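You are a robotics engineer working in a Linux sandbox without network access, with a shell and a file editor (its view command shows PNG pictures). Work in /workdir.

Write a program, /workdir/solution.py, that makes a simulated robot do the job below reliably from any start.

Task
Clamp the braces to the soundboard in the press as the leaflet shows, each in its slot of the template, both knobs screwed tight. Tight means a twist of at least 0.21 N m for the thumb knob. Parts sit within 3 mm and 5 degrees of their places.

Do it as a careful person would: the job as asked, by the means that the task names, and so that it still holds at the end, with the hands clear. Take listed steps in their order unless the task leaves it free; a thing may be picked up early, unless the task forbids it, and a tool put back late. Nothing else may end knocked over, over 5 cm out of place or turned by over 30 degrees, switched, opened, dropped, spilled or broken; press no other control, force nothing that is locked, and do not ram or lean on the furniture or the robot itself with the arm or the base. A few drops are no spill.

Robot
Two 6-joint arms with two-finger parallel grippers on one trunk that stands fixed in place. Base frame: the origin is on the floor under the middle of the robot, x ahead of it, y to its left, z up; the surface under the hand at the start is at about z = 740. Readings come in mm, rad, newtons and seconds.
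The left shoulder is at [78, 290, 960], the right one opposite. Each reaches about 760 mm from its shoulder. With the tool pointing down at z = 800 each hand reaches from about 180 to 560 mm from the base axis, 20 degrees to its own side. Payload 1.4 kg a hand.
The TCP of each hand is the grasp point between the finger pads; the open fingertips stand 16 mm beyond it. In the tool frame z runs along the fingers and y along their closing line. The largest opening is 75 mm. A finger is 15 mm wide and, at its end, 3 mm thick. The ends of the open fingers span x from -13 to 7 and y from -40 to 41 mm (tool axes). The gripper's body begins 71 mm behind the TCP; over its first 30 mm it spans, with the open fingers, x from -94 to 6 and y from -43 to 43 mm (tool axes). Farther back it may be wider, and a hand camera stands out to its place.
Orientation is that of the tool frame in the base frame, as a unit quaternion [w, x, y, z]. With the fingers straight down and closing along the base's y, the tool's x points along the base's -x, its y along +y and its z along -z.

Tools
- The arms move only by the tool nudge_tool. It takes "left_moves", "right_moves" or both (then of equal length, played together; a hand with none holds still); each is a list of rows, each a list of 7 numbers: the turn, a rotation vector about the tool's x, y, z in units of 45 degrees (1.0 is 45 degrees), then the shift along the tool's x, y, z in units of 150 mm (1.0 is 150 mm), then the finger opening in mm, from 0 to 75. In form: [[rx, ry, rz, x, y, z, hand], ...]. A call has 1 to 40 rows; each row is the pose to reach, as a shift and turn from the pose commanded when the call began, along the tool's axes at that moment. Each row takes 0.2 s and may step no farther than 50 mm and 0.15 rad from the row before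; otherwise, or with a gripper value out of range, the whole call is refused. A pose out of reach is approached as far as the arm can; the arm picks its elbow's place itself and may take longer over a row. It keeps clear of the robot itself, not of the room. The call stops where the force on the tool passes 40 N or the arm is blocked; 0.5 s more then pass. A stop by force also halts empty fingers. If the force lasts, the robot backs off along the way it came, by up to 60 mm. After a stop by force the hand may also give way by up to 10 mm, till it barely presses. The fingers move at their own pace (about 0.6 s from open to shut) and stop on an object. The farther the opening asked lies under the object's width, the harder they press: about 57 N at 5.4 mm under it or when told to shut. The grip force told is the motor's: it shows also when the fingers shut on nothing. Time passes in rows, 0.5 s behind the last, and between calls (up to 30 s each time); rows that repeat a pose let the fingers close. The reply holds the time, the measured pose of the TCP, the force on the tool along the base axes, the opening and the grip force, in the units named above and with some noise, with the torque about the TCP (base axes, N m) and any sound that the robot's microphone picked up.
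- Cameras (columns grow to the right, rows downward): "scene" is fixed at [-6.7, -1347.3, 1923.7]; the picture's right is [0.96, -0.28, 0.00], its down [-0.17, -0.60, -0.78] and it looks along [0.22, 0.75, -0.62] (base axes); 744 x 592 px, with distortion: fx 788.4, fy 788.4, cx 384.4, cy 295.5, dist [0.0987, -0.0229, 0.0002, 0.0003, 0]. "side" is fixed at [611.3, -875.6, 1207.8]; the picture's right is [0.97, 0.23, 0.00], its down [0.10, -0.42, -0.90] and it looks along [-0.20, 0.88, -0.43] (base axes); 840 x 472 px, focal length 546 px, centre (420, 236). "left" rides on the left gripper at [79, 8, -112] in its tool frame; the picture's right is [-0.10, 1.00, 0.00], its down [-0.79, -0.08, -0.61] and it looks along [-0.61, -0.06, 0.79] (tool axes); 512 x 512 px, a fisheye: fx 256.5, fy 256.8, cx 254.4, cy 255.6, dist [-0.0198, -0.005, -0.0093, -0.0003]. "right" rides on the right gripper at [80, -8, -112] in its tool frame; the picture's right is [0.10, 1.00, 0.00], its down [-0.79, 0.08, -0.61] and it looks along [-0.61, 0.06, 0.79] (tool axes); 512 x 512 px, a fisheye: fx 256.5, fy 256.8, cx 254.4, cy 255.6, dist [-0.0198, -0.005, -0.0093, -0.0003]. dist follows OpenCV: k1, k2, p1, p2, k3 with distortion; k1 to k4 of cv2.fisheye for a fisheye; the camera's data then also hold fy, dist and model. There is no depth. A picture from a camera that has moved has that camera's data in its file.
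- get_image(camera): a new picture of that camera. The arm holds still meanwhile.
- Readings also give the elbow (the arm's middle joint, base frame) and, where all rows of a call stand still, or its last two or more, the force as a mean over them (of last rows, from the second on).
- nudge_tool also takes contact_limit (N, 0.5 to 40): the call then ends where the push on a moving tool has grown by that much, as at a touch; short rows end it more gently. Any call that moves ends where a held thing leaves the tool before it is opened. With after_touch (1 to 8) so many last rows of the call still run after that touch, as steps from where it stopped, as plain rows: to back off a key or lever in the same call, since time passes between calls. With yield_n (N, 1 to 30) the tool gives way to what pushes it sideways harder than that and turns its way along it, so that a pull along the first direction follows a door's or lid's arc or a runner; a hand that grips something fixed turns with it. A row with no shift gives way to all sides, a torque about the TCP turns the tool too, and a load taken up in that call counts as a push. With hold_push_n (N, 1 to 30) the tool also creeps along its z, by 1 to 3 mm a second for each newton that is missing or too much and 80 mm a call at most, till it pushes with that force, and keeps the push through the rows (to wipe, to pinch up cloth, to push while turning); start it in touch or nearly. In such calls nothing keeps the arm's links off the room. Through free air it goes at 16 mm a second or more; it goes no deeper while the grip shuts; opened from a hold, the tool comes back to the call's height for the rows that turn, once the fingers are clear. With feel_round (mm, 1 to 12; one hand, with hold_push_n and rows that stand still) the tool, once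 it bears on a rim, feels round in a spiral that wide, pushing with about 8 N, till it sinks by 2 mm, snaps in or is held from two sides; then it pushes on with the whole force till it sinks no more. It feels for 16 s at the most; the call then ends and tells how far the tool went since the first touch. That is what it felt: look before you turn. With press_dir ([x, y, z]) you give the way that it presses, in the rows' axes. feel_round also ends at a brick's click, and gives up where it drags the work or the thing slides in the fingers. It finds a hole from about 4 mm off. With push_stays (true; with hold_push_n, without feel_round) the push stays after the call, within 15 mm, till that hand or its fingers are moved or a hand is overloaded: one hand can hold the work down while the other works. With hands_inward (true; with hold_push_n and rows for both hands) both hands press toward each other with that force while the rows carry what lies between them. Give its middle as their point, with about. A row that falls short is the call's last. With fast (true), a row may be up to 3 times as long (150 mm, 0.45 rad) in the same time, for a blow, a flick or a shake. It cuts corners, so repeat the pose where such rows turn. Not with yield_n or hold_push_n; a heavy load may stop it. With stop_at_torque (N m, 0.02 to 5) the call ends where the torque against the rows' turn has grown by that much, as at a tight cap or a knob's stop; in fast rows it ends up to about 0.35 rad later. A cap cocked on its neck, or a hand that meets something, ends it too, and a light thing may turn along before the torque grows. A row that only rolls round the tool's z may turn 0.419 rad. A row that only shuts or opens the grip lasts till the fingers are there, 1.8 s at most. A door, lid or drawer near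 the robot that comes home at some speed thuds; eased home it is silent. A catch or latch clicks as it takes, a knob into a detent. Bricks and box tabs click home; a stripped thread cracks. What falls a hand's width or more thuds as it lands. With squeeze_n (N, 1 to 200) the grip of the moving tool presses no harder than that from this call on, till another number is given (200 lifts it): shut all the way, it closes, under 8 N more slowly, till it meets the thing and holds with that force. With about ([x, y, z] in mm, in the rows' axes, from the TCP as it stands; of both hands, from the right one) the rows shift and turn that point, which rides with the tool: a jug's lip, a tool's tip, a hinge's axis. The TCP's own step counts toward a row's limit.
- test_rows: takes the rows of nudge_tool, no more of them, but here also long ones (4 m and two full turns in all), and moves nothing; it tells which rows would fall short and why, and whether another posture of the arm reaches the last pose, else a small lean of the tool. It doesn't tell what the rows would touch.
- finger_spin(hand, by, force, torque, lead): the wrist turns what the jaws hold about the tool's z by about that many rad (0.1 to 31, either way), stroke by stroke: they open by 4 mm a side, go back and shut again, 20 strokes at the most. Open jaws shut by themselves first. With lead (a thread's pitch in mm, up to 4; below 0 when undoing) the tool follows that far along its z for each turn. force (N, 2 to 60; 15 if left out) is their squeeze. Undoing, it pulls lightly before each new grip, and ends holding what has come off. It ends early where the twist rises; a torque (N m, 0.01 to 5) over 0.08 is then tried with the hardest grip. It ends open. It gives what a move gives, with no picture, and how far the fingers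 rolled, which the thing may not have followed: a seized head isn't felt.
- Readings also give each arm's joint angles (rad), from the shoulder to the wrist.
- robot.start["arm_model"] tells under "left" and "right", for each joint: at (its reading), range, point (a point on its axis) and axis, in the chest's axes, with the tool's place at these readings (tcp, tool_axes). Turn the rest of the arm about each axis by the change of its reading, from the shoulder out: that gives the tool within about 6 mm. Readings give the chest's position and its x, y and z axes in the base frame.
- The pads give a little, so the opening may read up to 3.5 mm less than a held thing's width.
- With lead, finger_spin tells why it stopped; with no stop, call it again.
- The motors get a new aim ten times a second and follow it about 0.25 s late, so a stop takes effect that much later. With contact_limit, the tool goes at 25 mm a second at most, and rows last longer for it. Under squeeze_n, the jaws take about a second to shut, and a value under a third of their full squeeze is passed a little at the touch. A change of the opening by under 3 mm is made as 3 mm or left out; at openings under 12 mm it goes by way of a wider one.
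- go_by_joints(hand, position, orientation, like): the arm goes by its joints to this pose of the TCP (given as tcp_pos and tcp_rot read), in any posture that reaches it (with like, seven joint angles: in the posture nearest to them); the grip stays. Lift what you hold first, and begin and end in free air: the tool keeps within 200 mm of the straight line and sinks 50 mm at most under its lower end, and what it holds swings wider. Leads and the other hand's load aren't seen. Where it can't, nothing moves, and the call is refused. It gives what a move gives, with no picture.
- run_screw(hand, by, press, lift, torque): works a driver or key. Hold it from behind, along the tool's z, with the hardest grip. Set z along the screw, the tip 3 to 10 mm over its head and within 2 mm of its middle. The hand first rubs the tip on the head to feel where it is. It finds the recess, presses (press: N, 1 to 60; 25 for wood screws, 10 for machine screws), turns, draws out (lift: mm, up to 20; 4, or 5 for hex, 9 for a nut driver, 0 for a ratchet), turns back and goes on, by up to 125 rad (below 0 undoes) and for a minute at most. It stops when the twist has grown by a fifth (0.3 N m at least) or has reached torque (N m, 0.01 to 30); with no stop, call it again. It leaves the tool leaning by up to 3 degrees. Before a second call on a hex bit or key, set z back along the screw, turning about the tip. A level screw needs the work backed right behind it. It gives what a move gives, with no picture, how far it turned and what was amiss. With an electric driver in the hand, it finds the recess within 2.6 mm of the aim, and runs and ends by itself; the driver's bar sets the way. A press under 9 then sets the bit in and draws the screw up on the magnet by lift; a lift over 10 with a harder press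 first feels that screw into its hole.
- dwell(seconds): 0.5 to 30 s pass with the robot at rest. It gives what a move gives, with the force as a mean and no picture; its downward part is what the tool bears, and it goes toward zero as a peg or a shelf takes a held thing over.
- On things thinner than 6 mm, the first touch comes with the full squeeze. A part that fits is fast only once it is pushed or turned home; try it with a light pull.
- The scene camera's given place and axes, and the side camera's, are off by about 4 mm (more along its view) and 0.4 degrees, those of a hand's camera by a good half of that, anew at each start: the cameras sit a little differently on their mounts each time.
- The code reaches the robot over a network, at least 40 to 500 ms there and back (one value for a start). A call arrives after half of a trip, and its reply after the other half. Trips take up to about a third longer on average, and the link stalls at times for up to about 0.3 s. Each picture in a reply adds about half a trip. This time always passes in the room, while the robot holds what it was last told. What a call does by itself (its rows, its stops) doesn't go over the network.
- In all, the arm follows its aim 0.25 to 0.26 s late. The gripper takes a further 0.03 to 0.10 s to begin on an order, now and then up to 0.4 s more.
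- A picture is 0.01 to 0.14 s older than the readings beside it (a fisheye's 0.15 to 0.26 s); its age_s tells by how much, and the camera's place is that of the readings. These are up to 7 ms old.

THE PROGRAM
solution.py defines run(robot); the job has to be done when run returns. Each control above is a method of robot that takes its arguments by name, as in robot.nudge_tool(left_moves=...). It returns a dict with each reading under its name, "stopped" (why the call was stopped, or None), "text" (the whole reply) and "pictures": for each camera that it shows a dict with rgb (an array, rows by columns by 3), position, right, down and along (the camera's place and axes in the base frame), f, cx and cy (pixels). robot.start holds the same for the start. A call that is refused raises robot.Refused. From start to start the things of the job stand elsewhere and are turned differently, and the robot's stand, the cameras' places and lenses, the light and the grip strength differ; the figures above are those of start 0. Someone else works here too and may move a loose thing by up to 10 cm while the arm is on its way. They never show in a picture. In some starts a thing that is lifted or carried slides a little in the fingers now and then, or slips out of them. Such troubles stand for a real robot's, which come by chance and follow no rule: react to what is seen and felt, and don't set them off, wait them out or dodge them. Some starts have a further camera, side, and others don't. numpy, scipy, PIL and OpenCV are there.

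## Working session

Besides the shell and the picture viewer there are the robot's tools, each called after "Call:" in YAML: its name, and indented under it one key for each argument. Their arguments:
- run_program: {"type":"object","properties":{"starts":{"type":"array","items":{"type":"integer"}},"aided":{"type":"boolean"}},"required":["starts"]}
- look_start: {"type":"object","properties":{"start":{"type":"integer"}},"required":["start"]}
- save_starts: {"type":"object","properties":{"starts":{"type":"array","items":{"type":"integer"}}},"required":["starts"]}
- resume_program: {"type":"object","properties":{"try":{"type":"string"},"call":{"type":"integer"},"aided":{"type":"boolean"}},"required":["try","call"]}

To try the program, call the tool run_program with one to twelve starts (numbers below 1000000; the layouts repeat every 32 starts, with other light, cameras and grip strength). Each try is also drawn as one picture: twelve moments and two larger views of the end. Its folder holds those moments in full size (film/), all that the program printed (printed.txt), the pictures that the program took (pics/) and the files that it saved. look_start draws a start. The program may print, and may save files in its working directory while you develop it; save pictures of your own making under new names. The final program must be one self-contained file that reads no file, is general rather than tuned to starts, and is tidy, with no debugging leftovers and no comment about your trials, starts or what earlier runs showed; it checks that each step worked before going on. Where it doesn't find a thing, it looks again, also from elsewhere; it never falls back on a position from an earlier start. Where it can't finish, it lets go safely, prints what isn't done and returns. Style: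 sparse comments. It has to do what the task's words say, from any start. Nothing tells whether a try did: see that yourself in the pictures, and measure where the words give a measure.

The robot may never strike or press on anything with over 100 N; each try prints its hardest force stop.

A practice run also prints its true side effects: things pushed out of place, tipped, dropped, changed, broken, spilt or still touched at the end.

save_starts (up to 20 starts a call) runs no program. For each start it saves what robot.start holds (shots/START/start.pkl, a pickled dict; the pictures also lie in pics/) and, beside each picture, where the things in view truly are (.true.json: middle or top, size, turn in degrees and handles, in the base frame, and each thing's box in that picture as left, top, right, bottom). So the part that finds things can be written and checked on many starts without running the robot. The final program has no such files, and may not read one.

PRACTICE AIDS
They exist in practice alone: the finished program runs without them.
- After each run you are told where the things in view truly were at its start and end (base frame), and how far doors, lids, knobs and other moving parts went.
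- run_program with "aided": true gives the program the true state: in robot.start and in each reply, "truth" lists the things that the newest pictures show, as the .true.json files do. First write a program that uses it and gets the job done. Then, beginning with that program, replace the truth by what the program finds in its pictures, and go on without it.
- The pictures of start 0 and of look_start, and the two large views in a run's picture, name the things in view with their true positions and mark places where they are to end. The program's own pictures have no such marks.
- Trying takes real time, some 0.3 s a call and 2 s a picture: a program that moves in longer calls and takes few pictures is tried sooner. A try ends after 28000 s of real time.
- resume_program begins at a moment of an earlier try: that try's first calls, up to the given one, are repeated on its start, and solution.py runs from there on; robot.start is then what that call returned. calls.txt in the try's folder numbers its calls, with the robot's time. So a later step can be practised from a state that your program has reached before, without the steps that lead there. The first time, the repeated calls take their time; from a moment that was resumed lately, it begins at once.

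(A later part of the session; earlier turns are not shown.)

View /tmp/v.png

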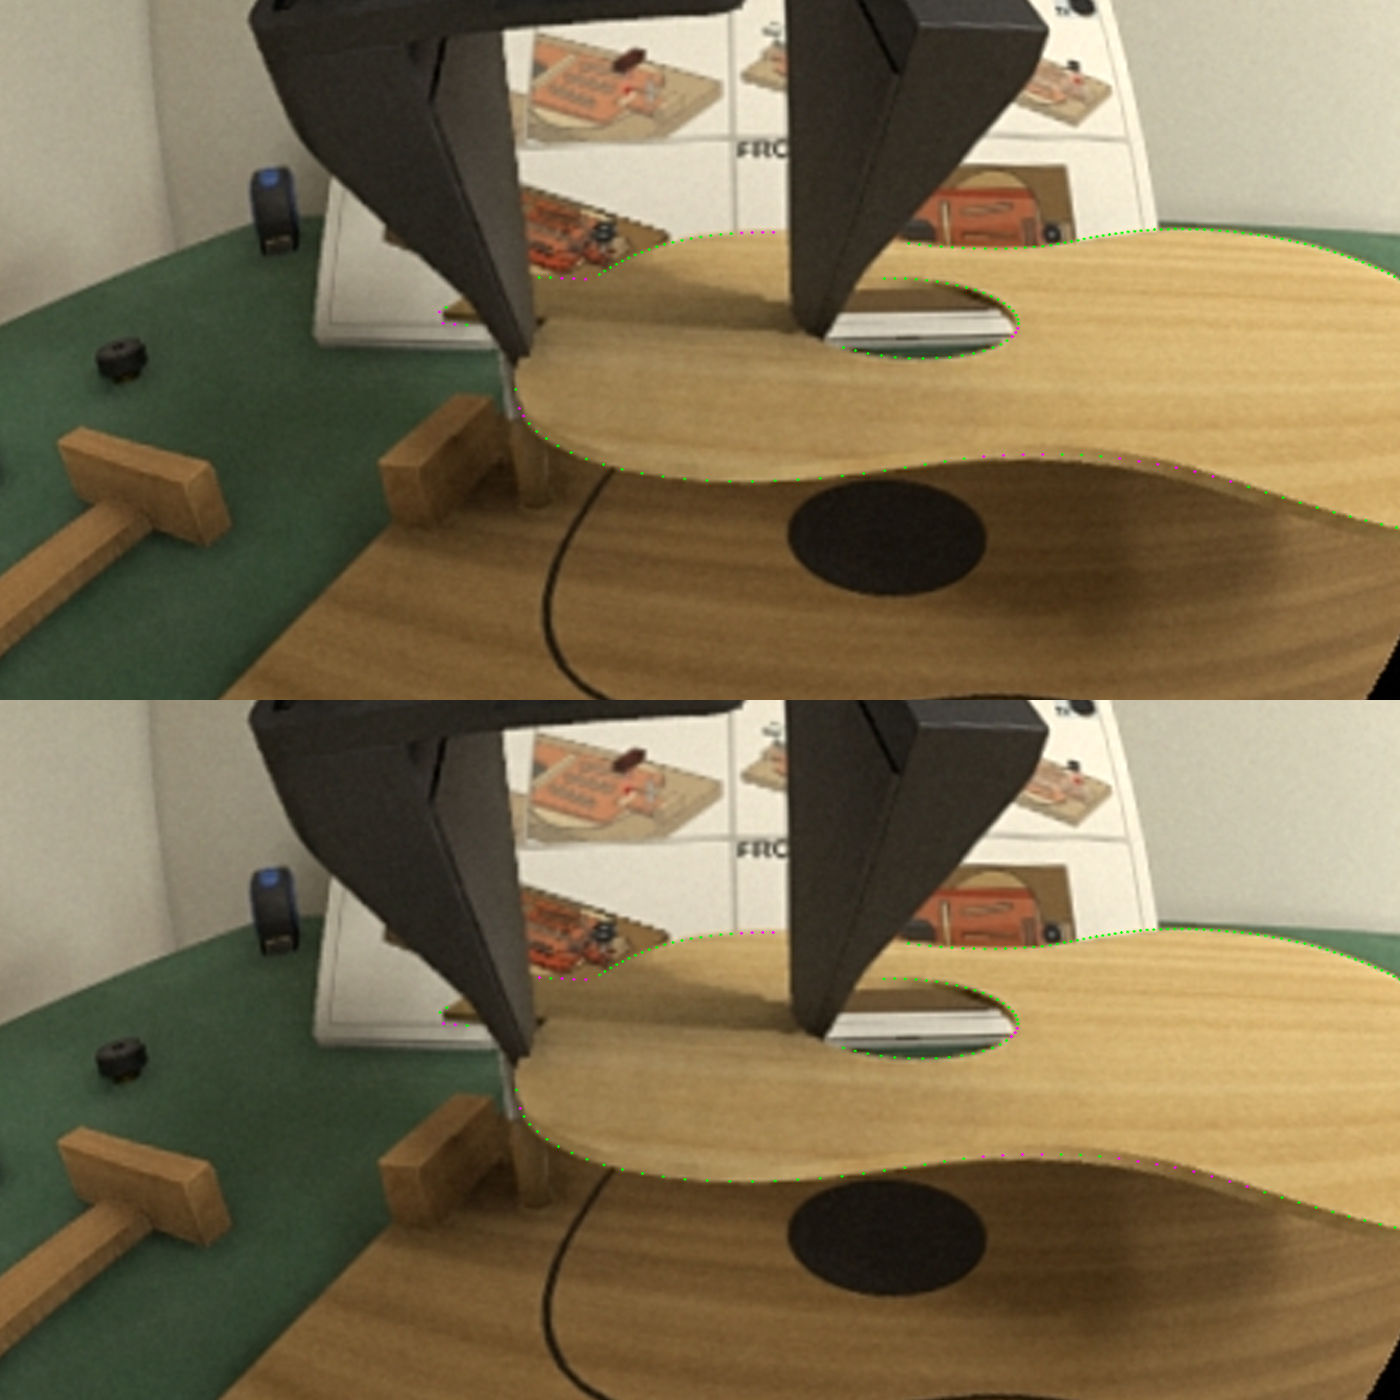

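```bash
cd /workdir && ls && wc -l src/* && cat mk.sh && cat dev/hook.py && cat dev/x7.py
```

```text
__pycache__
dev
mk.sh
old
pics
runs
shots
solution.py
src
start0
t1.py
t2.py
v1.png
  193 src/a_geom.py
  188 src/b_vision.py
  154 src/c_shapes.py
  250 src/d_arm.py
  156 src/e_find.py
  166 src/f_bench.py
  143 src/g_plan.py
  238 src/h_hands.py
  268 src/i_job.py
 1756 total
#!/bin/bash
cd /workdir; if [ -n "$1" ]; then cat src/*.py dev/hook.py dev/$1.py > solution.py; else cat src/*.py > solution.py; fi
if [ -n "$2" ]; then python3 - "$2" <<'PY'
import sys,zlib,base64,pickle
d=open('runs/'+sys.argv[1],'rb').read(); print('resume at call',pickle.loads(d)[0])
open('solution.py','a').write('\nSTATE = %r\n'%base64.b64encode(zlib.compress(d)))
PY
fi
python3 -m py_compile solution.py && wc -l solution.py


import pickle, time, os, copy, traceback
np.set_printoptions(precision=2, suppress=True, linewidth=170)
REC = {'pics': [], 'calls': [], 'notes': []}
_look, _note = Arm.look, Arm.note
NOW = {'t': 0.0, 'call': 0, 'reply': None}


def say(*a):
    with open('log.txt', 'a') as f:
        print(f"[{NOW['t']:.0f}s c{NOW['call']} p{len(REC['pics']) - 1}]", *a, file=f)


def look_(self):
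    pic = _look(self)
    REC['pics'].append(dict(hand=self.hand, q=pic.q, T=pic.T, cov=pic.cov, width=self.width, mount=self.model.mount, eye=self.model.eye(),
                            f=pic.f, c=pic.c, k=pic.k, t=NOW['t'], call=NOW['call'], fits=[], truth=NOW.get('truth')))
    pic.rec = REC['pics'][-1]
    return pic


def note_(self, reply):
    _note(self, reply)
    NOW['t'], NOW['reply'] = reply['t'], reply
    REC['calls'].append((self.hand, reply['t'], self.q.copy(), getattr(self, 'aim', self.q).copy(), self.width, reply[self.hand + '_force'], reply[self.hand + '_ft_torque'], NOW['call'], self.model.tool(self.q)))
    for line in reply.get('text', '').split('\n'):
        if 'sound' in line or 'heard' in line:
            say(line)


Arm.look, Arm.note = look_, note_
_fit = Fit.__init__


def fit_(self, pic, E, guess, cov, reach=None):
    _fit(self, pic, E, guess, cov, reach)
    if hasattr(pic, 'rec'):
        pic.rec['fits'].append(dict(E=len(E.P), top=round(float(E.P[:, 2].max()), 1), guess=guess, cov=cov, C=self.C, good=self.good, share=self.share))


Fit.__init__ = fit_


class Counted:
    def __init__(self, robot):
        self.robot, self.start, self.Refused = robot, robot.start, robot.Refused

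    def __getattr__(self, name):
        f = getattr(self.robot, name)

        def call(**kw):
            r = f(**kw)
            NOW['call'] += 1
            if 'truth' in r:
                NOW['truth'] = r['truth']
            return r
        return call


def dump():
    pickle.dump(REC, open('rec.pkl', 'wb'))


def freeze(o, memo):
    if isinstance(o, Shape):
        return ('@shape', o.name, o.top)
    if isinstance(o, Counted):
        return ('@robot',)
    if isinstance(o, (list, tuple)):
        return type(o)(freeze(v, memo) for v in o)
    if isinstance(o, dict):
        return {freeze(k, memo): freeze(v, memo) for k, v in o.items()}
    if type(o).__name__ in globals() and hasattr(o, '__dict__'):
        if id(o) in memo:
            return ('@ref', id(o))
        memo.add(id(o))
        return ('@obj', id(o), type(o).__name__, freeze(o.__dict__, memo))
    return o


def thaw(o, memo, robot):
    if isinstance(o, tuple) and o and isinstance(o[0], str) and o[0][:1] == '@':
        if o[0] == '@shape':
            return next(s for s in [v for v in globals().values() if isinstance(v, Shape)] + [*UPRIGHT.values(), *LYING.values()] if (s.name, s.top) == o[1:])
        if o[0] == '@robot':
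            return robot
        if o[0] == '@ref':
            return memo[o[1]]
        memo[o[1]] = new = object.__new__(globals()[o[2]])
        new.__dict__.update(thaw(o[3], memo, robot))
        return new
    if isinstance(o, (list, tuple)):
        return type(o)(thaw(v, memo, robot) for v in o)
    if isinstance(o, dict):
        return {thaw(k, memo, robot): thaw(v, memo, robot) for k, v in o.items()}
    return o


def checkpoint(b, name):
    pickle.dump((NOW['call'], freeze(b, set())), open(f'ck_{name}.pkl', 'wb'))
    pass


def restored(robot, cls):
    robot = Counted(robot)
    if 'STATE' not in globals():
        return cls(robot), True
    import base64, zlib
    NOW['call'], state = pickle.loads(zlib.decompress(base64.b64decode(STATE)))
    b = thaw(state, {}, robot)
    b.__class__ = cls
    return b, False


_send = Arm.send
REC['sends'] = []


def send_(self, aims, pace=1.0, **options):
    before, aim = self.q.copy(), self.aim.copy()
    try:
        return _send(self, aims, pace, **options)
    finally:
        r = NOW['reply']
        REC['sends'].append(dict(hand=self.hand, q0=before, aim0=aim, aims=np.clip(aims, Q_MIN, Q_MAX), q=self.q.copy(), pace=pace, call=NOW['call'], t=NOW['t'],
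                                 held=self.held.shape.name if self.held else None, F=r[self.hand + '_force'], M=r[self.hand + '_ft_torque'], opt=options))


Arm.send = send_


def traced(cls, name, after):
    f = getattr(cls, name)

    def g(self, *a, **k):
        c = NOW['call']
        r = f(self, *a, **k)
        after(self, r, NOW['call'] - c, *a, **k)
        return r
    setattr(cls, name, g)


def _heights(self, r, n, arm, level, keys):
    say('   keys', (apply(inv(level) @ arm.tool() @ arm.held.X, keys) - keys).ravel(), 'shares', [round(f['share'], 2) for f in REC['pics'][-1]['fits']])


traced(Hands, 'heights', _heights)
traced(Arm, 'mend', lambda self, r, n, measure, within, tries: within < .6 and say('   mend', n, measure()[0]))
traced(Hands, 'take', lambda self, r, n, arm, thing, grasp, *a: say('took', f'@{arm.tool()[0, 3]:.0f},{arm.tool()[1, 3]:.0f} lean {np.linalg.norm(rvec(grasp.A[:3, :3] @ grasp.G[:3, :3].T)) / DEG:.0f}', thing.shape.name, arm.hand, 'tilt', grasp.tilt, apply(grasp.G, [2, 0, 14]), 'span', round(grasp.span, 1), 'width', round(arm.width, 1), 'calls', n))

traced(Bench, 'scan', lambda self, r, n, arm, point, *a, **k: say('scan', np.round(point[:2]), [f"{t.shape.name[:4]}{t.shape.top}@{t.X[0, 3]:.0f},{t.X[1, 3]:.0f} {t.trust:.2f}" for t in r]))

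_rub = Hands.rub


def rub_(self, arm, seat, offsets, enough):
    out, r = [str((inv(seat) @ arm.tool() @ arm.held.X)[:3, 3].round(1)) + ':'] * bool(len(offsets)), False
    for o in offsets:
        r = _rub(self, arm, seat, [o], enough)
        out.append(str((inv(seat) @ arm.tool() @ arm.held.X)[:3, 3].round(1)))
        if r:
            break
    out and say('   rub', r, *out)
    return r


Hands.rub = rub_


def truth_of(name):
    return [(np.round(t['centre']).astype(int).tolist(), round(t['yaw']), round(t['tilt'])) for t in NOW.get('truth') or [] if name in t['name'] and 'rest' not in t['name']]


traced(Hands, 'proud', lambda self, r, n, arm, thing, *a: say('proud', thing.shape.name, r, [round(f['share'], 2) for f in REC['pics'][-1]['fits']], [t for t in truth_of(thing.shape.name) if t[0][2] > 758]))
traced(Hands, 'turn_knob', lambda self, r, n, arm, seat, grasp, start, end, step, idle: say('   stroke', arm.hand, grasp.tilt, round(start / DEG), round(end / DEG), f'most {r:.2f} idle {np.median(idle):.2f} calls {n}'))
traced(Job, 'find_again', lambda self, r, n, thing: say('again', thing.shape.name, untwist(thing.X), truth_of(thing.shape.name)))


def print(*a, **k):
    import builtins
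    if k or a[0] != 'Trouble:':
        builtins.print(*a, **k)
    if not k:
        say('##', *a)


def run(robot):
    b, fresh = restored(robot, Job)
    for key, value in dict(scanned=set(), work=None, idle={}, done=0).items():
        b.__dict__.setdefault(key, value)
    for t in b.things:
        t.__dict__.setdefault('origin', t.X)
    b.done = globals().get('FIRST', b.done)
    steps = list(b.steps())[:globals().get('LAST', 99)]
    t0 = time.time()
    try:
        while b.done < len(steps) and b.attempt(*steps[b.done][1:], robot.Refused):
            b.done += 1
            say('done', steps[b.done - 1][0], f'real {time.time() - t0:.0f}')
            checkpoint(b, str(b.done))
        b.attempt(b.withdraw, (), robot.Refused)
        print('left:', [s[0] for s in steps[b.done:]][:1], f'real {time.time() - t0:.0f}')
    except Exception:
        say(traceback.format_exc()[-900:])
        print('crash')
    finally:
        dump()


_sound = Hands.sound


def sound_(self, arm, base, beside):
    before = arm.held.X[:3, 3].copy()
    _sound(self, arm, base, beside)
    say('   sound', arm.held.X[:3, 3] - before)


Hands.sound = sound_
traced(Job, 'stand_up', lambda self, r, n, thing: say('stood', r.shape.top, truth_of(thing.shape.name)))
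traced(Hands, 'put', lambda self, r, n, arm, X: say('put', untwist(X)))
_foot = foot_side


def foot_side(pic, fit, shape):
    r = _foot(pic, fit, shape)
    say('   foot', r, 'eye', inv(fit.C)[:3, 3], [round(f['share'], 2) for f in pic.rec['fits']], round(yaw_of(fit.X) / DEG), [t for t in truth_of(shape.name) if t[2] > 45])
    return r
```

```bash
cd /workdir && cat src/a_geom.py src/b_vision.py src/c_shapes.py
```

```text
"""Clamps the braces to the soundboard in the press, guided by the two hand cameras."""
import itertools

import cv2
import numpy as np
from scipy.interpolate import CubicSpline
from scipy.spatial.transform import Rotation

DEG = np.pi / 180
TABLE = 740.0
UP = np.array([0.0, 0.0, 1.0])


class Trouble(Exception):
    """A step that did not work out."""


# Geometry

def unit(v):
    v = np.asarray(v, float)
    return v / np.linalg.norm(v, axis=-1, keepdims=True)


def rot(v):
    return cv2.Rodrigues(np.array(v, float))[0]


def rvec(R):
    return Rotation.from_matrix(R).as_rotvec()


def rx(a):
    c, s = np.cos(a), np.sin(a)
    return np.array([[1, 0, 0], [0, c, -s], [0, s, c]])


def ry(a):
    c, s = np.cos(a), np.sin(a)
    return np.array([[c, 0, s], [0, 1, 0], [-s, 0, c]])


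def rz(a):
    c, s = np.cos(a), np.sin(a)
    return np.array([[c, -s, 0], [s, c, 0], [0, 0, 1]])


def pose(R=None, p=(0, 0, 0)):
    T = np.eye(4)
    if R is not None:
        T[:3, :3] = R
    T[:3, 3] = p
    return T


def shift(x=0.0, y=0.0, z=0.0):
    return pose(None, (x, y, z))


def flat(x=0.0, y=0.0, z=0.0, yaw=0.0):
    return pose(rz(yaw), (x, y, z))


def yaw_of(T):
    return np.arctan2(T[1, 0], T[0, 0])


def tilt_of(T):
    return np.arccos(np.clip(T[2, 2], -1, 1))


def inv(T):
    return pose(T[:3, :3].T, -T[:3, :3].T @ T[:3, 3])


def apply(T, P):
    return np.asarray(P, float) @ T[:3, :3].T + T[:3, 3]


def twist(x):
    return pose(rot(x[:3]), x[3:6])


def untwist(T):
    return np.r_[rvec(T[:3, :3]), T[:3, 3]]


def adjoint(T):
    """Carries a twist from the frame T to the frame that T is given in."""
    R, p = T[:3, :3], T[:3, 3]
    A = np.zeros((6, 6))
    A[:3, :3] = A[3:, 3:] = R
    A[3:, :3] = np.array([[0, -p[2], p[1]], [p[2], 0, -p[0]], [-p[1], p[0], 0]]) @ R
    return A


def spread(turn, move):
    """Covariance of a twist from deviations in degrees and mm."""
    return np.diag(np.r_[np.ones(3) * turn * DEG, np.ones(3) * move] ** 2)


def carried(cov, T):
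    A = adjoint(T)
    return A @ cov @ A.T


def apart(A, B):
    return float(np.linalg.norm(A[:2, 3] - B[:2, 3]))


def rect(a, b, x=0.0, y=0.0, turn=0.0):
    return np.array([[-a, -b], [a, -b], [a, b], [-a, b]]) / 2 @ rz(turn)[:2, :2].T + [x, y]


def circle(r, x=0.0, y=0.0, n=48):
    a = np.arange(n) * 2 * np.pi / n
    return np.c_[x + r * np.cos(a), y + r * np.sin(a)]


def lifted(poly, z):
    return np.c_[poly, np.full(len(poly), z)]


def resample(poly, step, gap=0.0):
    """Points along a closed polygon with their tangents, kept a gap away from its corners."""
    d = np.roll(poly, -1, 0) - poly
    seg = np.linalg.norm(d, axis=1)
    a, tan, seg = poly[seg > 1e-6], unit(d[seg > 1e-6]), seg[seg > 1e-6]
    ends = np.r_[0, np.cumsum(seg)]
    n = max(1, round(ends[-1] / step))
    s = (np.arange(n) + .5) * ends[-1] / n
    sharp = ends[:-1][(tan * np.roll(tan, 1, 0)).sum(1) < .8]
    if gap and len(sharp):
        s = s[np.abs(s[:, None] - np.r_[sharp, sharp + ends[-1]]).min(1) > gap]
    i = np.searchsorted(ends, s) - 1
    return a[i] + tan[i] * (s - ends[i])[:, None], tan[i]


# Arm kinematics

SIDE = {'left': 1, 'right': -1}
SHOULDER = {hand: np.array([60.0, 300.0 * side, 960.0]) for hand, side in SIDE.items()}
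UPPER, FORE, WRIST = 264.0, float(np.hypot(245, 60)), 74.0
CRANK = float(np.arctan2(60, 245))
TOOL = np.array([44.0, 0.0, 166.3])
Q_MIN = np.array([-2.583, -1.536, 0.035, -1.536, 0.035, -2.059]) + .02
Q_MAX = np.array([3.019, 2.059, 3.054, 1.536, 3.107, 2.059]) - .02
Q_MIN[2] = CRANK + .12
DOWN = np.diag([-1.0, 1.0, -1.0])


def chain(hand, q):
    """Tool pose, joint points and joint axes for six joint angles."""
    s = SIDE[hand]
    R = rz(-s * q[0])
    p0 = SHOULDER[hand]
    p1 = p0 + R[:, 0] * 20
    y = R[:, 1]
    R = R @ ry(q[1])
    p2 = p1 + R[:, 2] * UPPER
    R = R @ ry(q[2] - np.pi / 2)
    p3 = p2 + R @ [245, 0, 60]
    R = R @ ry(q[3] - np.pi / 2)
    p4 = p3 - R[:, 2] * WRIST
    roll = s * R[:, 0]
    R = R @ rx(s * (q[4] - np.pi / 2))
    spin = s * R[:, 2]
    R = R @ rz(s * q[5]) @ DOWN
    return pose(R, p4 + R @ TOOL), np.array([p0, p1, p2, p3, p4, p4]), np.array([-s * UP, y, y, y, roll, spin])


def joints(hand, T):
    """Joint angles for tool poses (any leading axes), and the mm of stretch that the arm has left."""
    s = SIDE[hand]
    R = T[..., :3, :3]
    w = T[..., :3, 3] - R @ TOOL - SHOULDER[hand]
    a = np.arctan2(w[..., 1], w[..., 0])
    c, n = np.cos(a)[..., None], np.sin(a)[..., None]
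    out, across = c * R[..., 0, :] + n * R[..., 1, :], c * R[..., 1, :] - n * R[..., 0, :]
    pitch = np.arctan2(-out[..., 2], -R[..., 2, 2])
    roll = np.arcsin(np.clip(across[..., 2], -1, 1))
    spin = np.arctan2(-across[..., 0], across[..., 1])
    u = np.hypot(w[..., 0], w[..., 1]) - 20 + WRIST * np.sin(pitch)
    v = w[..., 2] + WRIST * np.cos(pitch)
    d = np.hypot(u, v)
    bend = np.arccos(np.clip((d * d - UPPER ** 2 - FORE ** 2) / (2 * UPPER * FORE), -1, np.cos(.12)))
    lift = np.arctan2(u, v) - np.arctan2(FORE * np.sin(bend), UPPER + FORE * np.cos(bend))
    q = [-s * a, lift, bend + CRANK, pitch + np.pi - lift - bend - CRANK, np.pi / 2 + s * roll, s * spin]
    return np.stack(q, -1), UPPER + FORE - d


def screws(points, axes):
    return np.vstack([axes.T, np.cross(points, axes).T])


# Pictures and edges

GAMMA = 1.75


class Picture:
    """A fisheye picture. T is the camera's pose, cov its uncertainty, free the pixels that are not covered."""

    def __init__(self, data):
        self.img = np.ascontiguousarray(data['rgb'], np.float32)
        self.f = np.array([data['f'], data['fy']], float)
        self.c = np.array([data['cx'], data['cy']], float)
        self.k = np.array(data['dist'], float)
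        h, w = self.img.shape[:2]
        self.free = (np.hypot(*np.meshgrid(np.arange(w) - self.c[0], np.arange(h) - self.c[1])) < 1.02 * self.f[0]).astype(np.uint8)
        self.T, self.cov = np.eye(4), np.zeros((6, 6))

    def stretch(self, angle):
        u, k = np.minimum(angle, 1.3) ** 2, self.k
        return 1 + u * (k[0] + u * (k[1] + u * (k[2] + u * k[3])))

    def lens(self, P):
        r = np.hypot(P[:, 0], P[:, 1]) + 1e-9
        angle = np.arctan2(r, P[:, 2])
        return P[:, :2] * (angle * self.stretch(angle) / r)[:, None] * self.f + self.c

    def project(self, P):
        return self.lens(apply(inv(self.T), np.reshape(P, (-1, 3))))

    def on_plane(self, uv, z):
        d = (np.reshape(uv, (-1, 2)) - self.c) / self.f
        angle = r = np.hypot(d[:, 0], d[:, 1]) + 1e-9
        for _ in range(5):
            angle = r / self.stretch(angle)
        ray = np.c_[d * (np.sin(angle) / r)[:, None], np.cos(angle)] @ self.T[:3, :3].T
        return self.T[:3, 3] + ray * ((z - self.T[2, 3]) / np.minimum(ray[:, 2], -1e-3))[:, None]

    def sample(self, uv, img=None, mode=cv2.INTER_LINEAR):
        uv = np.asarray(uv, np.float32)
        return cv2.remap(self.img if img is None else img, uv[..., 0], uv[..., 1], mode)

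    def ortho(self, T, xs, ys):
        """Colours on a grid in the plane of T, and where they are seen."""
        X, Y = np.meshgrid(xs, ys)
        uv = self.project(apply(T, np.c_[X.ravel(), Y.ravel(), np.zeros(X.size)])).reshape(*X.shape, 2)
        return self.sample(uv), self.sample(uv, self.free, cv2.INTER_NEAREST) > 0

    def shadow(self, lumps, C, grow=0):
        """The pixels covered by convex lumps of points that lie at C in the camera's frame."""
        mask = np.zeros_like(self.free)
        for points in lumps:
            uv = np.clip(self.lens(apply(C, points)), -900, 1400)
            cv2.fillConvexPoly(mask, cv2.convexHull(np.round(uv * 8).astype(np.int32)), 1, shift=3)
        return cv2.dilate(mask, cv2.getStructuringElement(cv2.MORPH_ELLIPSE, (2 * grow + 1,) * 2))

    def without(self, mask):
        pic = object.__new__(Picture)
        pic.__dict__.update(self.__dict__, free=self.free & (mask == 0))
        return pic


class Edges:
    """Points on a body's edges: place, tangent, the normals of both faces, colour step and kind."""
    OUTLINE, MARK, LINE = range(3)

    def __init__(self, P, T, N1, N2, w, kind):
        self.P, self.T, self.N1, self.N2, self.w = (np.broadcast_to(np.asarray(a, float), (len(P), 3)) for a in (P, T, N1, N2, w))
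        self.kind = np.broadcast_to(kind, len(P))

    def fields(self):
        return self.P, self.T, self.N1, self.N2, self.w, self.kind

    def __add__(self, other):
        return Edges(*map(np.concatenate, zip(self.fields(), other.fields())))

    def __getitem__(self, keep):
        return Edges(*(a[keep] for a in self.fields()))

    def raised(self, z):
        return Edges(self.P + UP * z, *self.fields()[1:])

    def coloured(self, w):
        return Edges(*self.fields()[:4], w, self.kind)


def ring(poly, z, w, kind=Edges.MARK, step=3.0, up=1.0):
    """Edges along a level polygon that has its matter on the left."""
    p, t = resample(poly, step, 1.0)
    return Edges(lifted(p, z), lifted(t, 0), UP * up, lifted(t[:, ::-1] * [1, -1], 0), w, kind)


def prism(poly, z0, z1, w, step=3.0):
    return ring(poly, z1, w, Edges.OUTLINE, step) + ring(poly, z0, w, Edges.OUTLINE, step, -1.0)


def moulded(poly, profile, w, step):
    """Silhouette edges of a body whose outline is inset by so much at each height."""
    p, t = resample(poly, step, 1.0 + profile[-1][0])
    out = lifted(t[:, ::-1] * [1, -1], 0)
    normals = [-UP] + [out * rise + UP * inward for inward, rise in unit(np.diff(profile, axis=0))] + [UP]
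    rings = [Edges(lifted(p, z) - out * inset, lifted(t, 0), a, b, w, Edges.OUTLINE) for (inset, z), a, b in zip(profile, normals, normals[1:])]
    return sum(rings[1:], rings[0])


def stroke(a, b, n, facing, out, w, kind=Edges.MARK):
    return Edges(np.linspace(a, b, n), unit(np.subtract(b, a)), facing, out, w, kind)


def block(a, b, h, foot, w):
    """Edges of an upright block with a chamfer (inset, height) round its foot; its ends get as many points as its sides."""
    edges = [stroke((x, y, foot[1] + 1.2), (x, y, h - 1.5), max(2, int(h / 1.5) - 2), (np.sign(x), 0, 0), (0, np.sign(y), 0), w, Edges.OUTLINE)
             for x, y in rect(a, b)]
    for k, (length, across, step) in enumerate([(b, a, .7), (a, b, 5)] * 2):
        out, along = rz(k * np.pi / 2).T[:2]
        slope = unit(out * foot[1] - UP * foot[0])
        for inset, z, *faces, kind in ((foot[0], 0, -UP, slope, Edges.OUTLINE), (0, foot[1], slope, out, Edges.OUTLINE), (0, h, UP, out, Edges.MARK)):
            middle, half = out * (across / 2 - inset) + UP * z, along * (length / 2 - 1.2 - inset)
            edges.append(stroke(middle - half, middle + half, int(length / step), *faces, w, kind))
    return sum(edges[1:], edges[0])


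def locate(pic, E, C):
    """Indices, pixels, outward normals and pose derivatives of the edges that face the camera."""
    eye = inv(C)[:3, 3] - E.P
    one, two = (eye * E.N1).sum(1) > 0, (eye * E.N2).sum(1) > 0
    X = apply(C, E.P)
    uv = pic.lens(X)
    free = pic.sample(uv[None], pic.free, cv2.INTER_NEAREST)[0] > 0
    idx = np.flatnonzero(np.where(E.kind == Edges.OUTLINE, one != two, one) & free)
    X, uv = X[idx], uv[idx]
    D = np.stack([(pic.lens(X + e) - uv) / .01 for e in np.eye(3) * .01], 2) @ C[:3, :3]
    n = unit(np.einsum('nij,nj->ni', D, E.T[idx])[:, ::-1] * [1, -1] + 1e-12)
    g = np.einsum('ni,nij->nj', n, D)
    out = E.N2[idx] + E.N1[idx] * (E.kind[idx] == Edges.OUTLINE)[:, None]
    sign = np.where((g * out).sum(1) < 0, -1.0, 1.0)[:, None]
    return idx, uv, n * sign, np.c_[np.cross(E.P[idx], g), g] * sign


def find_edges(pic, uv, n, w, line, reach):
    """Offset along n and strength of the best colour step, or dark line, near each pixel; where w is zero any step counts."""
    s = np.arange(-reach - 1.5, reach + 1.6, .5)
    grid = uv[:, None] + s[None, :, None] * n[:, None]
    along = n[:, None, ::-1] * [1, -1]
    v = sum(pic.sample(grid + k * along) for k in (-1.2, 0, 1.2)) / 3
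    if reach < 4:
        level = v.mean(1, keepdims=True) + 5
        v = level * (v / level) ** GAMMA / GAMMA
    v = v[:, :-2] * .25 + v[:, 1:-1] * .5 + v[:, 2:] * .25
    step = np.where(line[:, None, None], v[:, :-4] + v[:, 4:] - 2 * v[:, 2:-2], (v[:, :-4] + v[:, 1:-3] - v[:, 3:-1] - v[:, 4:]) / 2)
    score = np.where(w.any(1)[:, None], np.einsum('nsc,nc->ns', step, w), .6 * np.linalg.norm(step, axis=2))
    s = s[3:-3]
    free = pic.sample(grid[:, 3:-3], pic.free, cv2.INTER_NEAREST) > 0
    peak = np.zeros_like(free)
    peak[:, 1:-1] = (score[:, 1:-1] >= score[:, :-2]) & (score[:, 1:-1] > score[:, 2:]) & free[:, :-2] & free[:, 2:]
    i = np.arange(len(uv))
    j = np.clip((np.where(peak, score, 0) * np.exp(-(s / reach) ** 2)).argmax(1), 1, len(s) - 2)
    a, b, c = score[i, j - 1], score[i, j], score[i, j + 1]
    return s[j] + .25 * np.clip((a - c) / np.minimum(a - 2 * b + c, -1e-6), -1, 1), np.where(peak[i, j], b, 0)


class Fit:
    """A body's pose C in the camera's frame, found from its edges; cov is the doubt about the guess, in the body's frame."""

    def __init__(self, pic, E, guess, cov, reach=None):
        self.C, self.info, self.cov, self.good, self.share = guess, np.zeros((6, 6)), cov, 0, 0.0
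        prior = np.linalg.inv(cov)
        idx, uv, n, J = locate(pic, E, guess)
        if len(idx) < 8:
            return
        if reach is None:
            reach = min(36, 2.5 * np.sqrt(np.einsum('ni,ij,nj->n', J, cov, J).mean()))
        for reach in [r for r in (36, 25, 16, 10, 6, 4) if r < reach * 1.3] + [3, 2]:
            idx, uv, n, J = locate(pic, E, self.C)
            if len(idx) < 8:
                return
            off, strength = find_edges(pic, uv, n, E.w[idx], E.kind[idx] == Edges.LINE, reach)
            so_far, x = untwist(inv(guess) @ self.C), np.zeros(6)
            for soft in (reach * .6, reach * .3, reach * .2, max(reach * .12, .4)):
                weight = (strength > 3) / (1 + ((off - J @ x) / soft) ** 2) ** 2 / max(soft, .7) ** 2
                info = (J.T * weight) @ J
                x = np.linalg.solve(info + prior, (J.T * weight) @ off - prior @ so_far)
            self.C = self.C @ twist(x)
        good = (strength > 3) & (np.abs(off - J @ x) < .8)
        self.info, self.cov = info, np.linalg.inv(info + prior)
        self.good, self.share = int(good.sum()), float(good.mean())
        self.seen, self.hits, self.strength = idx, good, strength


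# The gripper

MOUNT = {'left': twist([-0.4965, -0.5479, 1.6022, 79.5, 7.6, -112.1]), 'right': twist([-0.5336, -0.4842, 1.4160, 79.7, -7.8, -112.2])}
FINGER = np.array([[16, -3, 2.6], [6, -12, 4.5], [-12, -29, 8], [-36, -52, 18], [-45, -92, 22], [-71, -92, 25]])  # z, back edge, thickness


def box_points(low, high, step):
    axes = [np.linspace(a, b, max(2, round((b - a) / step) + 1)) for a, b in zip(low, high)]
    P = np.stack(np.meshgrid(*axes), -1).reshape(-1, 3)
    return P[(np.isclose(P, low) | np.isclose(P, high)).any(1)]


def finger_lumps(width):
    lumps = []
    for side in (1, -1):
        for a, b in zip(FINGER, FINGER[1:]):
            levels = np.linspace(a, b, 4)
            lumps.append(np.array([(x, side * (width / 2 + y), z) for z, back, thick in levels
                                   for x in np.linspace(back, 7, 4) for y in (0, thick)]))
    return lumps


BODY = [box_points((-94, -44, -101), (7, 44, -66), 15), box_points((-75, -30, -190), (-13, 30, -101), 30)]
CAMERA = box_points((66, -22, -138), (98, 22, -107), 15)


def finger_edges(width):
    edges = []
    for side in (1, -1):
        def at(x, y, z):
            return x, side * (width / 2 + y), z
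        for a, b, n, out in ((at(6.7, 3.5, 11.5), at(6.7, 7.1, -9), 10, (0, side, 0)), (at(6.7, 11.7, -21.5), at(6.7, 23, -48.5), 10, (0, side, 0)),
                             (at(6.7, .6, 15.2), at(6.7, 1.4, 15.2), 3, UP), (at(-18, 0, -1), at(-38, 1.55, -21.6), 8, (0, -side, 0))):
            edges.append(stroke(a, b, n, (.6, 0, -.8), out, (-.3, -.6, -.1)))
    return sum(edges[1:], edges[0])


def pointing(heading, tilt=0.0, lean=0.0):
    """Tool axes: fingers down with the camera behind, tipped ahead by tilt and to the left by lean."""
    return rz(heading) @ ry(-tilt) @ rx(lean) @ DOWN


# The things

def eared(a, b, r, tip, half, ear_r):
    """Outline of a plate with round corners and an ear at each end."""
    arc = circle(1, n=24)[:7]
    quarter = np.vstack([[tip - ear_r, half - ear_r] + ear_r * arc, [a, half], [a - r, b - r] + r * arc])
    upper = np.vstack([quarter, quarter[::-1] * [-1, 1]])
    return np.vstack([upper, -upper])


def guitar():
    radii = np.array([118.1, 118.8, 119.3, 118.7, 113.9, 102.7, 84.8, 67.5, 59.6, 55.9, 55.0, 56.1, 59.6, 66.2, 75.1, 86.4, 97.7,
                      107.5, 115.4, 120.7, 122.7, 122.2, 120.5, 119.2, 118.6])
    radii = np.r_[radii, radii[-2::-1]]
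    spline = CubicSpline(np.linspace(0, 240, len(radii)), radii, bc_type='periodic')
    return spline(np.arange(240))[:, None] * circle(1, n=240)


def tabbed(body, tip, half):
    upper = body[body[:, 1] > half + 1.5]
    upper = np.vstack([[tip, half], [upper[0, 0], half], upper, [upper[-1, 0], half], [-tip, half]])
    return np.vstack([upper, upper[::-1] * [1, -1]])


def slices(outline, z0, z1, step=12.0):
    """A plate cut into convex lumps."""
    p = np.vstack([resample(outline, 2.0)[0], outline])
    cuts = np.linspace(p[:, 0].min(), p[:, 0].max(), 2 + int(np.ptp(p[:, 0]) / step))
    strips = [p[(p[:, 0] >= a - 1) & (p[:, 0] <= b + 1)] for a, b in zip(cuts, cuts[1:])]
    return [np.vstack([lifted(s, z0), lifted(s, z1)]) for s in strips]


class Shape:
    """Edges to fit, lumps that hide what is behind, and boxes (x, y, half length, half width, top) to keep clear of."""

    def __init__(self, name, edges, lumps, boxes, outline, top, holes=(), weight=.1, squeeze=30):
        self.name, self.edges, self.lumps, self.boxes = name, edges, lumps, np.array(boxes, float)
        self.outline, self.top, self.holes, self.weight, self.squeeze = outline, top, holes, weight, squeeze
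        self.grasps, self.rough = [], []
        self.ends = np.outer([1, -1], [np.clip(outline[:, 0].max(), 20, STUD) if name != 'caul' else STUD, 0, 0])


STUD, STUD_TOP, THREAD_TOP, SHANK_TOP, CAUL_TOP = 131.0, 45.0, 35.5, 23.7, 28.0
TIGHT = .33  # N m beyond the wrist's friction, well over the .21 that is asked
FOOT = (1.0, 1.5)  # inset and height of the chamfer round a brace's foot
WOOD, PALE = (1, -1, 0), (.7, -.3, 0)
SOUND_HOLE = circle(23, 46)
HOLES = np.array([(STUD, 0, 0), (-STUD, 0, 0)])
STUD_HOLES = [circle(4.4, STUD), circle(4.4, -STUD)]
SLOTS = {'cross brace': [flat(88, 0, 0, 90 * DEG), flat(10, 0, 0, 90 * DEG)],
         'fan brace': [flat(-45, -34, 0, 7 * DEG), flat(-45, 0), flat(-45, 34, 0, -7 * DEG)],
         'tail block': [flat(-100, 0, 0, 90 * DEG)]}
SIZES = {'cross brace': (88, 9, 16), 'fan brace': (68, 7, 16), 'tail block': (40, 16, 16)}


def press_shape():
    outline = rect(328, 184)
    edges = ring(rect(327.8, 183.4), -1.25, WOOD, Edges.OUTLINE, 4) + ring(rect(327, 182.7), -21.5, WOOD, Edges.OUTLINE, 4, -1.0)
    edges += ring(circle(23.2, 46), 0, (-.4, -.2, 0)) + ring(guitar(), 0, (.4, .3, 0), Edges.LINE)
    boxes = [(0, 0, 164, 92, 0)] + [(s * x, 0, a, b, top) for s in (1, -1) for x, a, b, top in ((STUD, 4, 4, STUD_TOP), (154, 7, 21, 18))]
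    return Shape('press', edges, slices(outline, -21, 0, 40), boxes, outline, 0, [SOUND_HOLE])


def board_shape():
    outline = tabbed(guitar(), 144, 14.1)
    edges = prism(outline, 0, 2, PALE) + ring(circle(22.9, 46.2)[::-1], 2, (.4, .2, 0), step=2.5)
    for hole in STUD_HOLES:
        edges += ring(hole[::-1], 2, (.5, 0, 0), step=1.5)
    return Shape('soundboard', edges, slices(outline, 0, 2), [(0, 0, 120, 85, 2), (0, 0, 144, 14, 2)], outline, 2, [SOUND_HOLE], .5, 25)


def template_shape():
    outline, bright = eared(112, 60, 12.3, 144, 15, 5), (1, -.7, -.2)
    holes = [SOUND_HOLE] + [rect(SIZES[name][0] + 1.4, SIZES[name][1] + 1.4, *S[:2, 3], yaw_of(S)) for name in SLOTS for S in SLOTS[name]]
    edges = ring(outline, 7, bright)
    for hole in holes + STUD_HOLES:
        edges += ring(hole[::-1], 7, bright, step=2.5)
    return Shape('template', edges, slices(outline, 0, 7), [(0, 0, 112, 60, 7), (0, 0, 144, 15, 7)], outline, 7, holes, 1.8, 40)


def caul_shape():
    handle, haze = rect(171, 21.8), (.8, -.5, .6)
    edges = prism(eared(117.3, 50, 12.2, 160.4, 17, 5), 2.2, 8.8, haze) + moulded(handle, [(0, 12.2), (0, 30.2), (2, 32.2)], (1, -.5, -.5), 2)
    for hole in STUD_HOLES:
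        edges += ring(hole[::-1], 9, haze, step=1.5)
    boxes = [(0, 0, 117, 50, 10), (0, 0, 160, 17, 10), (0, 0, 86, 11, 34)]
    return Shape('caul', edges, slices(handle, 10, 34, 30), boxes, handle, 30, weight=3.0, squeeze=55)


def block_shape(name, a, b, h):
    outline, hue = rect(a, b), (1, -.55, -.1)
    edges = block(a, b, h - .2, FOOT, hue) if h >= b else block(a, b - .8, h - .2, (.1, .3), hue)
    return Shape(name, edges, [np.vstack([lifted(outline, 0), lifted(outline, h)])], [(0, 0, a / 2, b / 2, h)], outline, h, squeeze=40)


def knob_shape():
    outline = circle(15.7, n=12)
    edges = moulded(circle(14.95), [(0, 5.9), (0, 15.3), (1.5, 17)], (.4, -1, .3), 1.5) + ring(circle(4.1)[::-1], 17, (.3, .3, .3), step=1.0)
    return Shape('knob', edges, [np.vstack([lifted(outline, 0), lifted(outline, 17)])], [(0, 0, 14, 14, 17)], outline, 17)


def rest_shape():
    outline = rect(164, 80, -15)
    return Shape('rest', None, slices(outline, 0, 24, 60), [(59, 0, 8, 40, 24), (-89, 0, 8, 40, 24), (-15, 0, 70, 15, 10)], outline, 24)


PRESS, BOARD, TEMPLATE, CAUL, KNOB, REST = press_shape(), board_shape(), template_shape(), caul_shape(), knob_shape(), rest_shape()
UPRIGHT = {name: block_shape(name, a, b, h) for name, (a, b, h) in SIZES.items()}
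LYING = {name: block_shape(name, a, h, b) for name, (a, b, h) in SIZES.items() if b < h}
SMALL = [KNOB, *UPRIGHT.values(), *LYING.values()]
```

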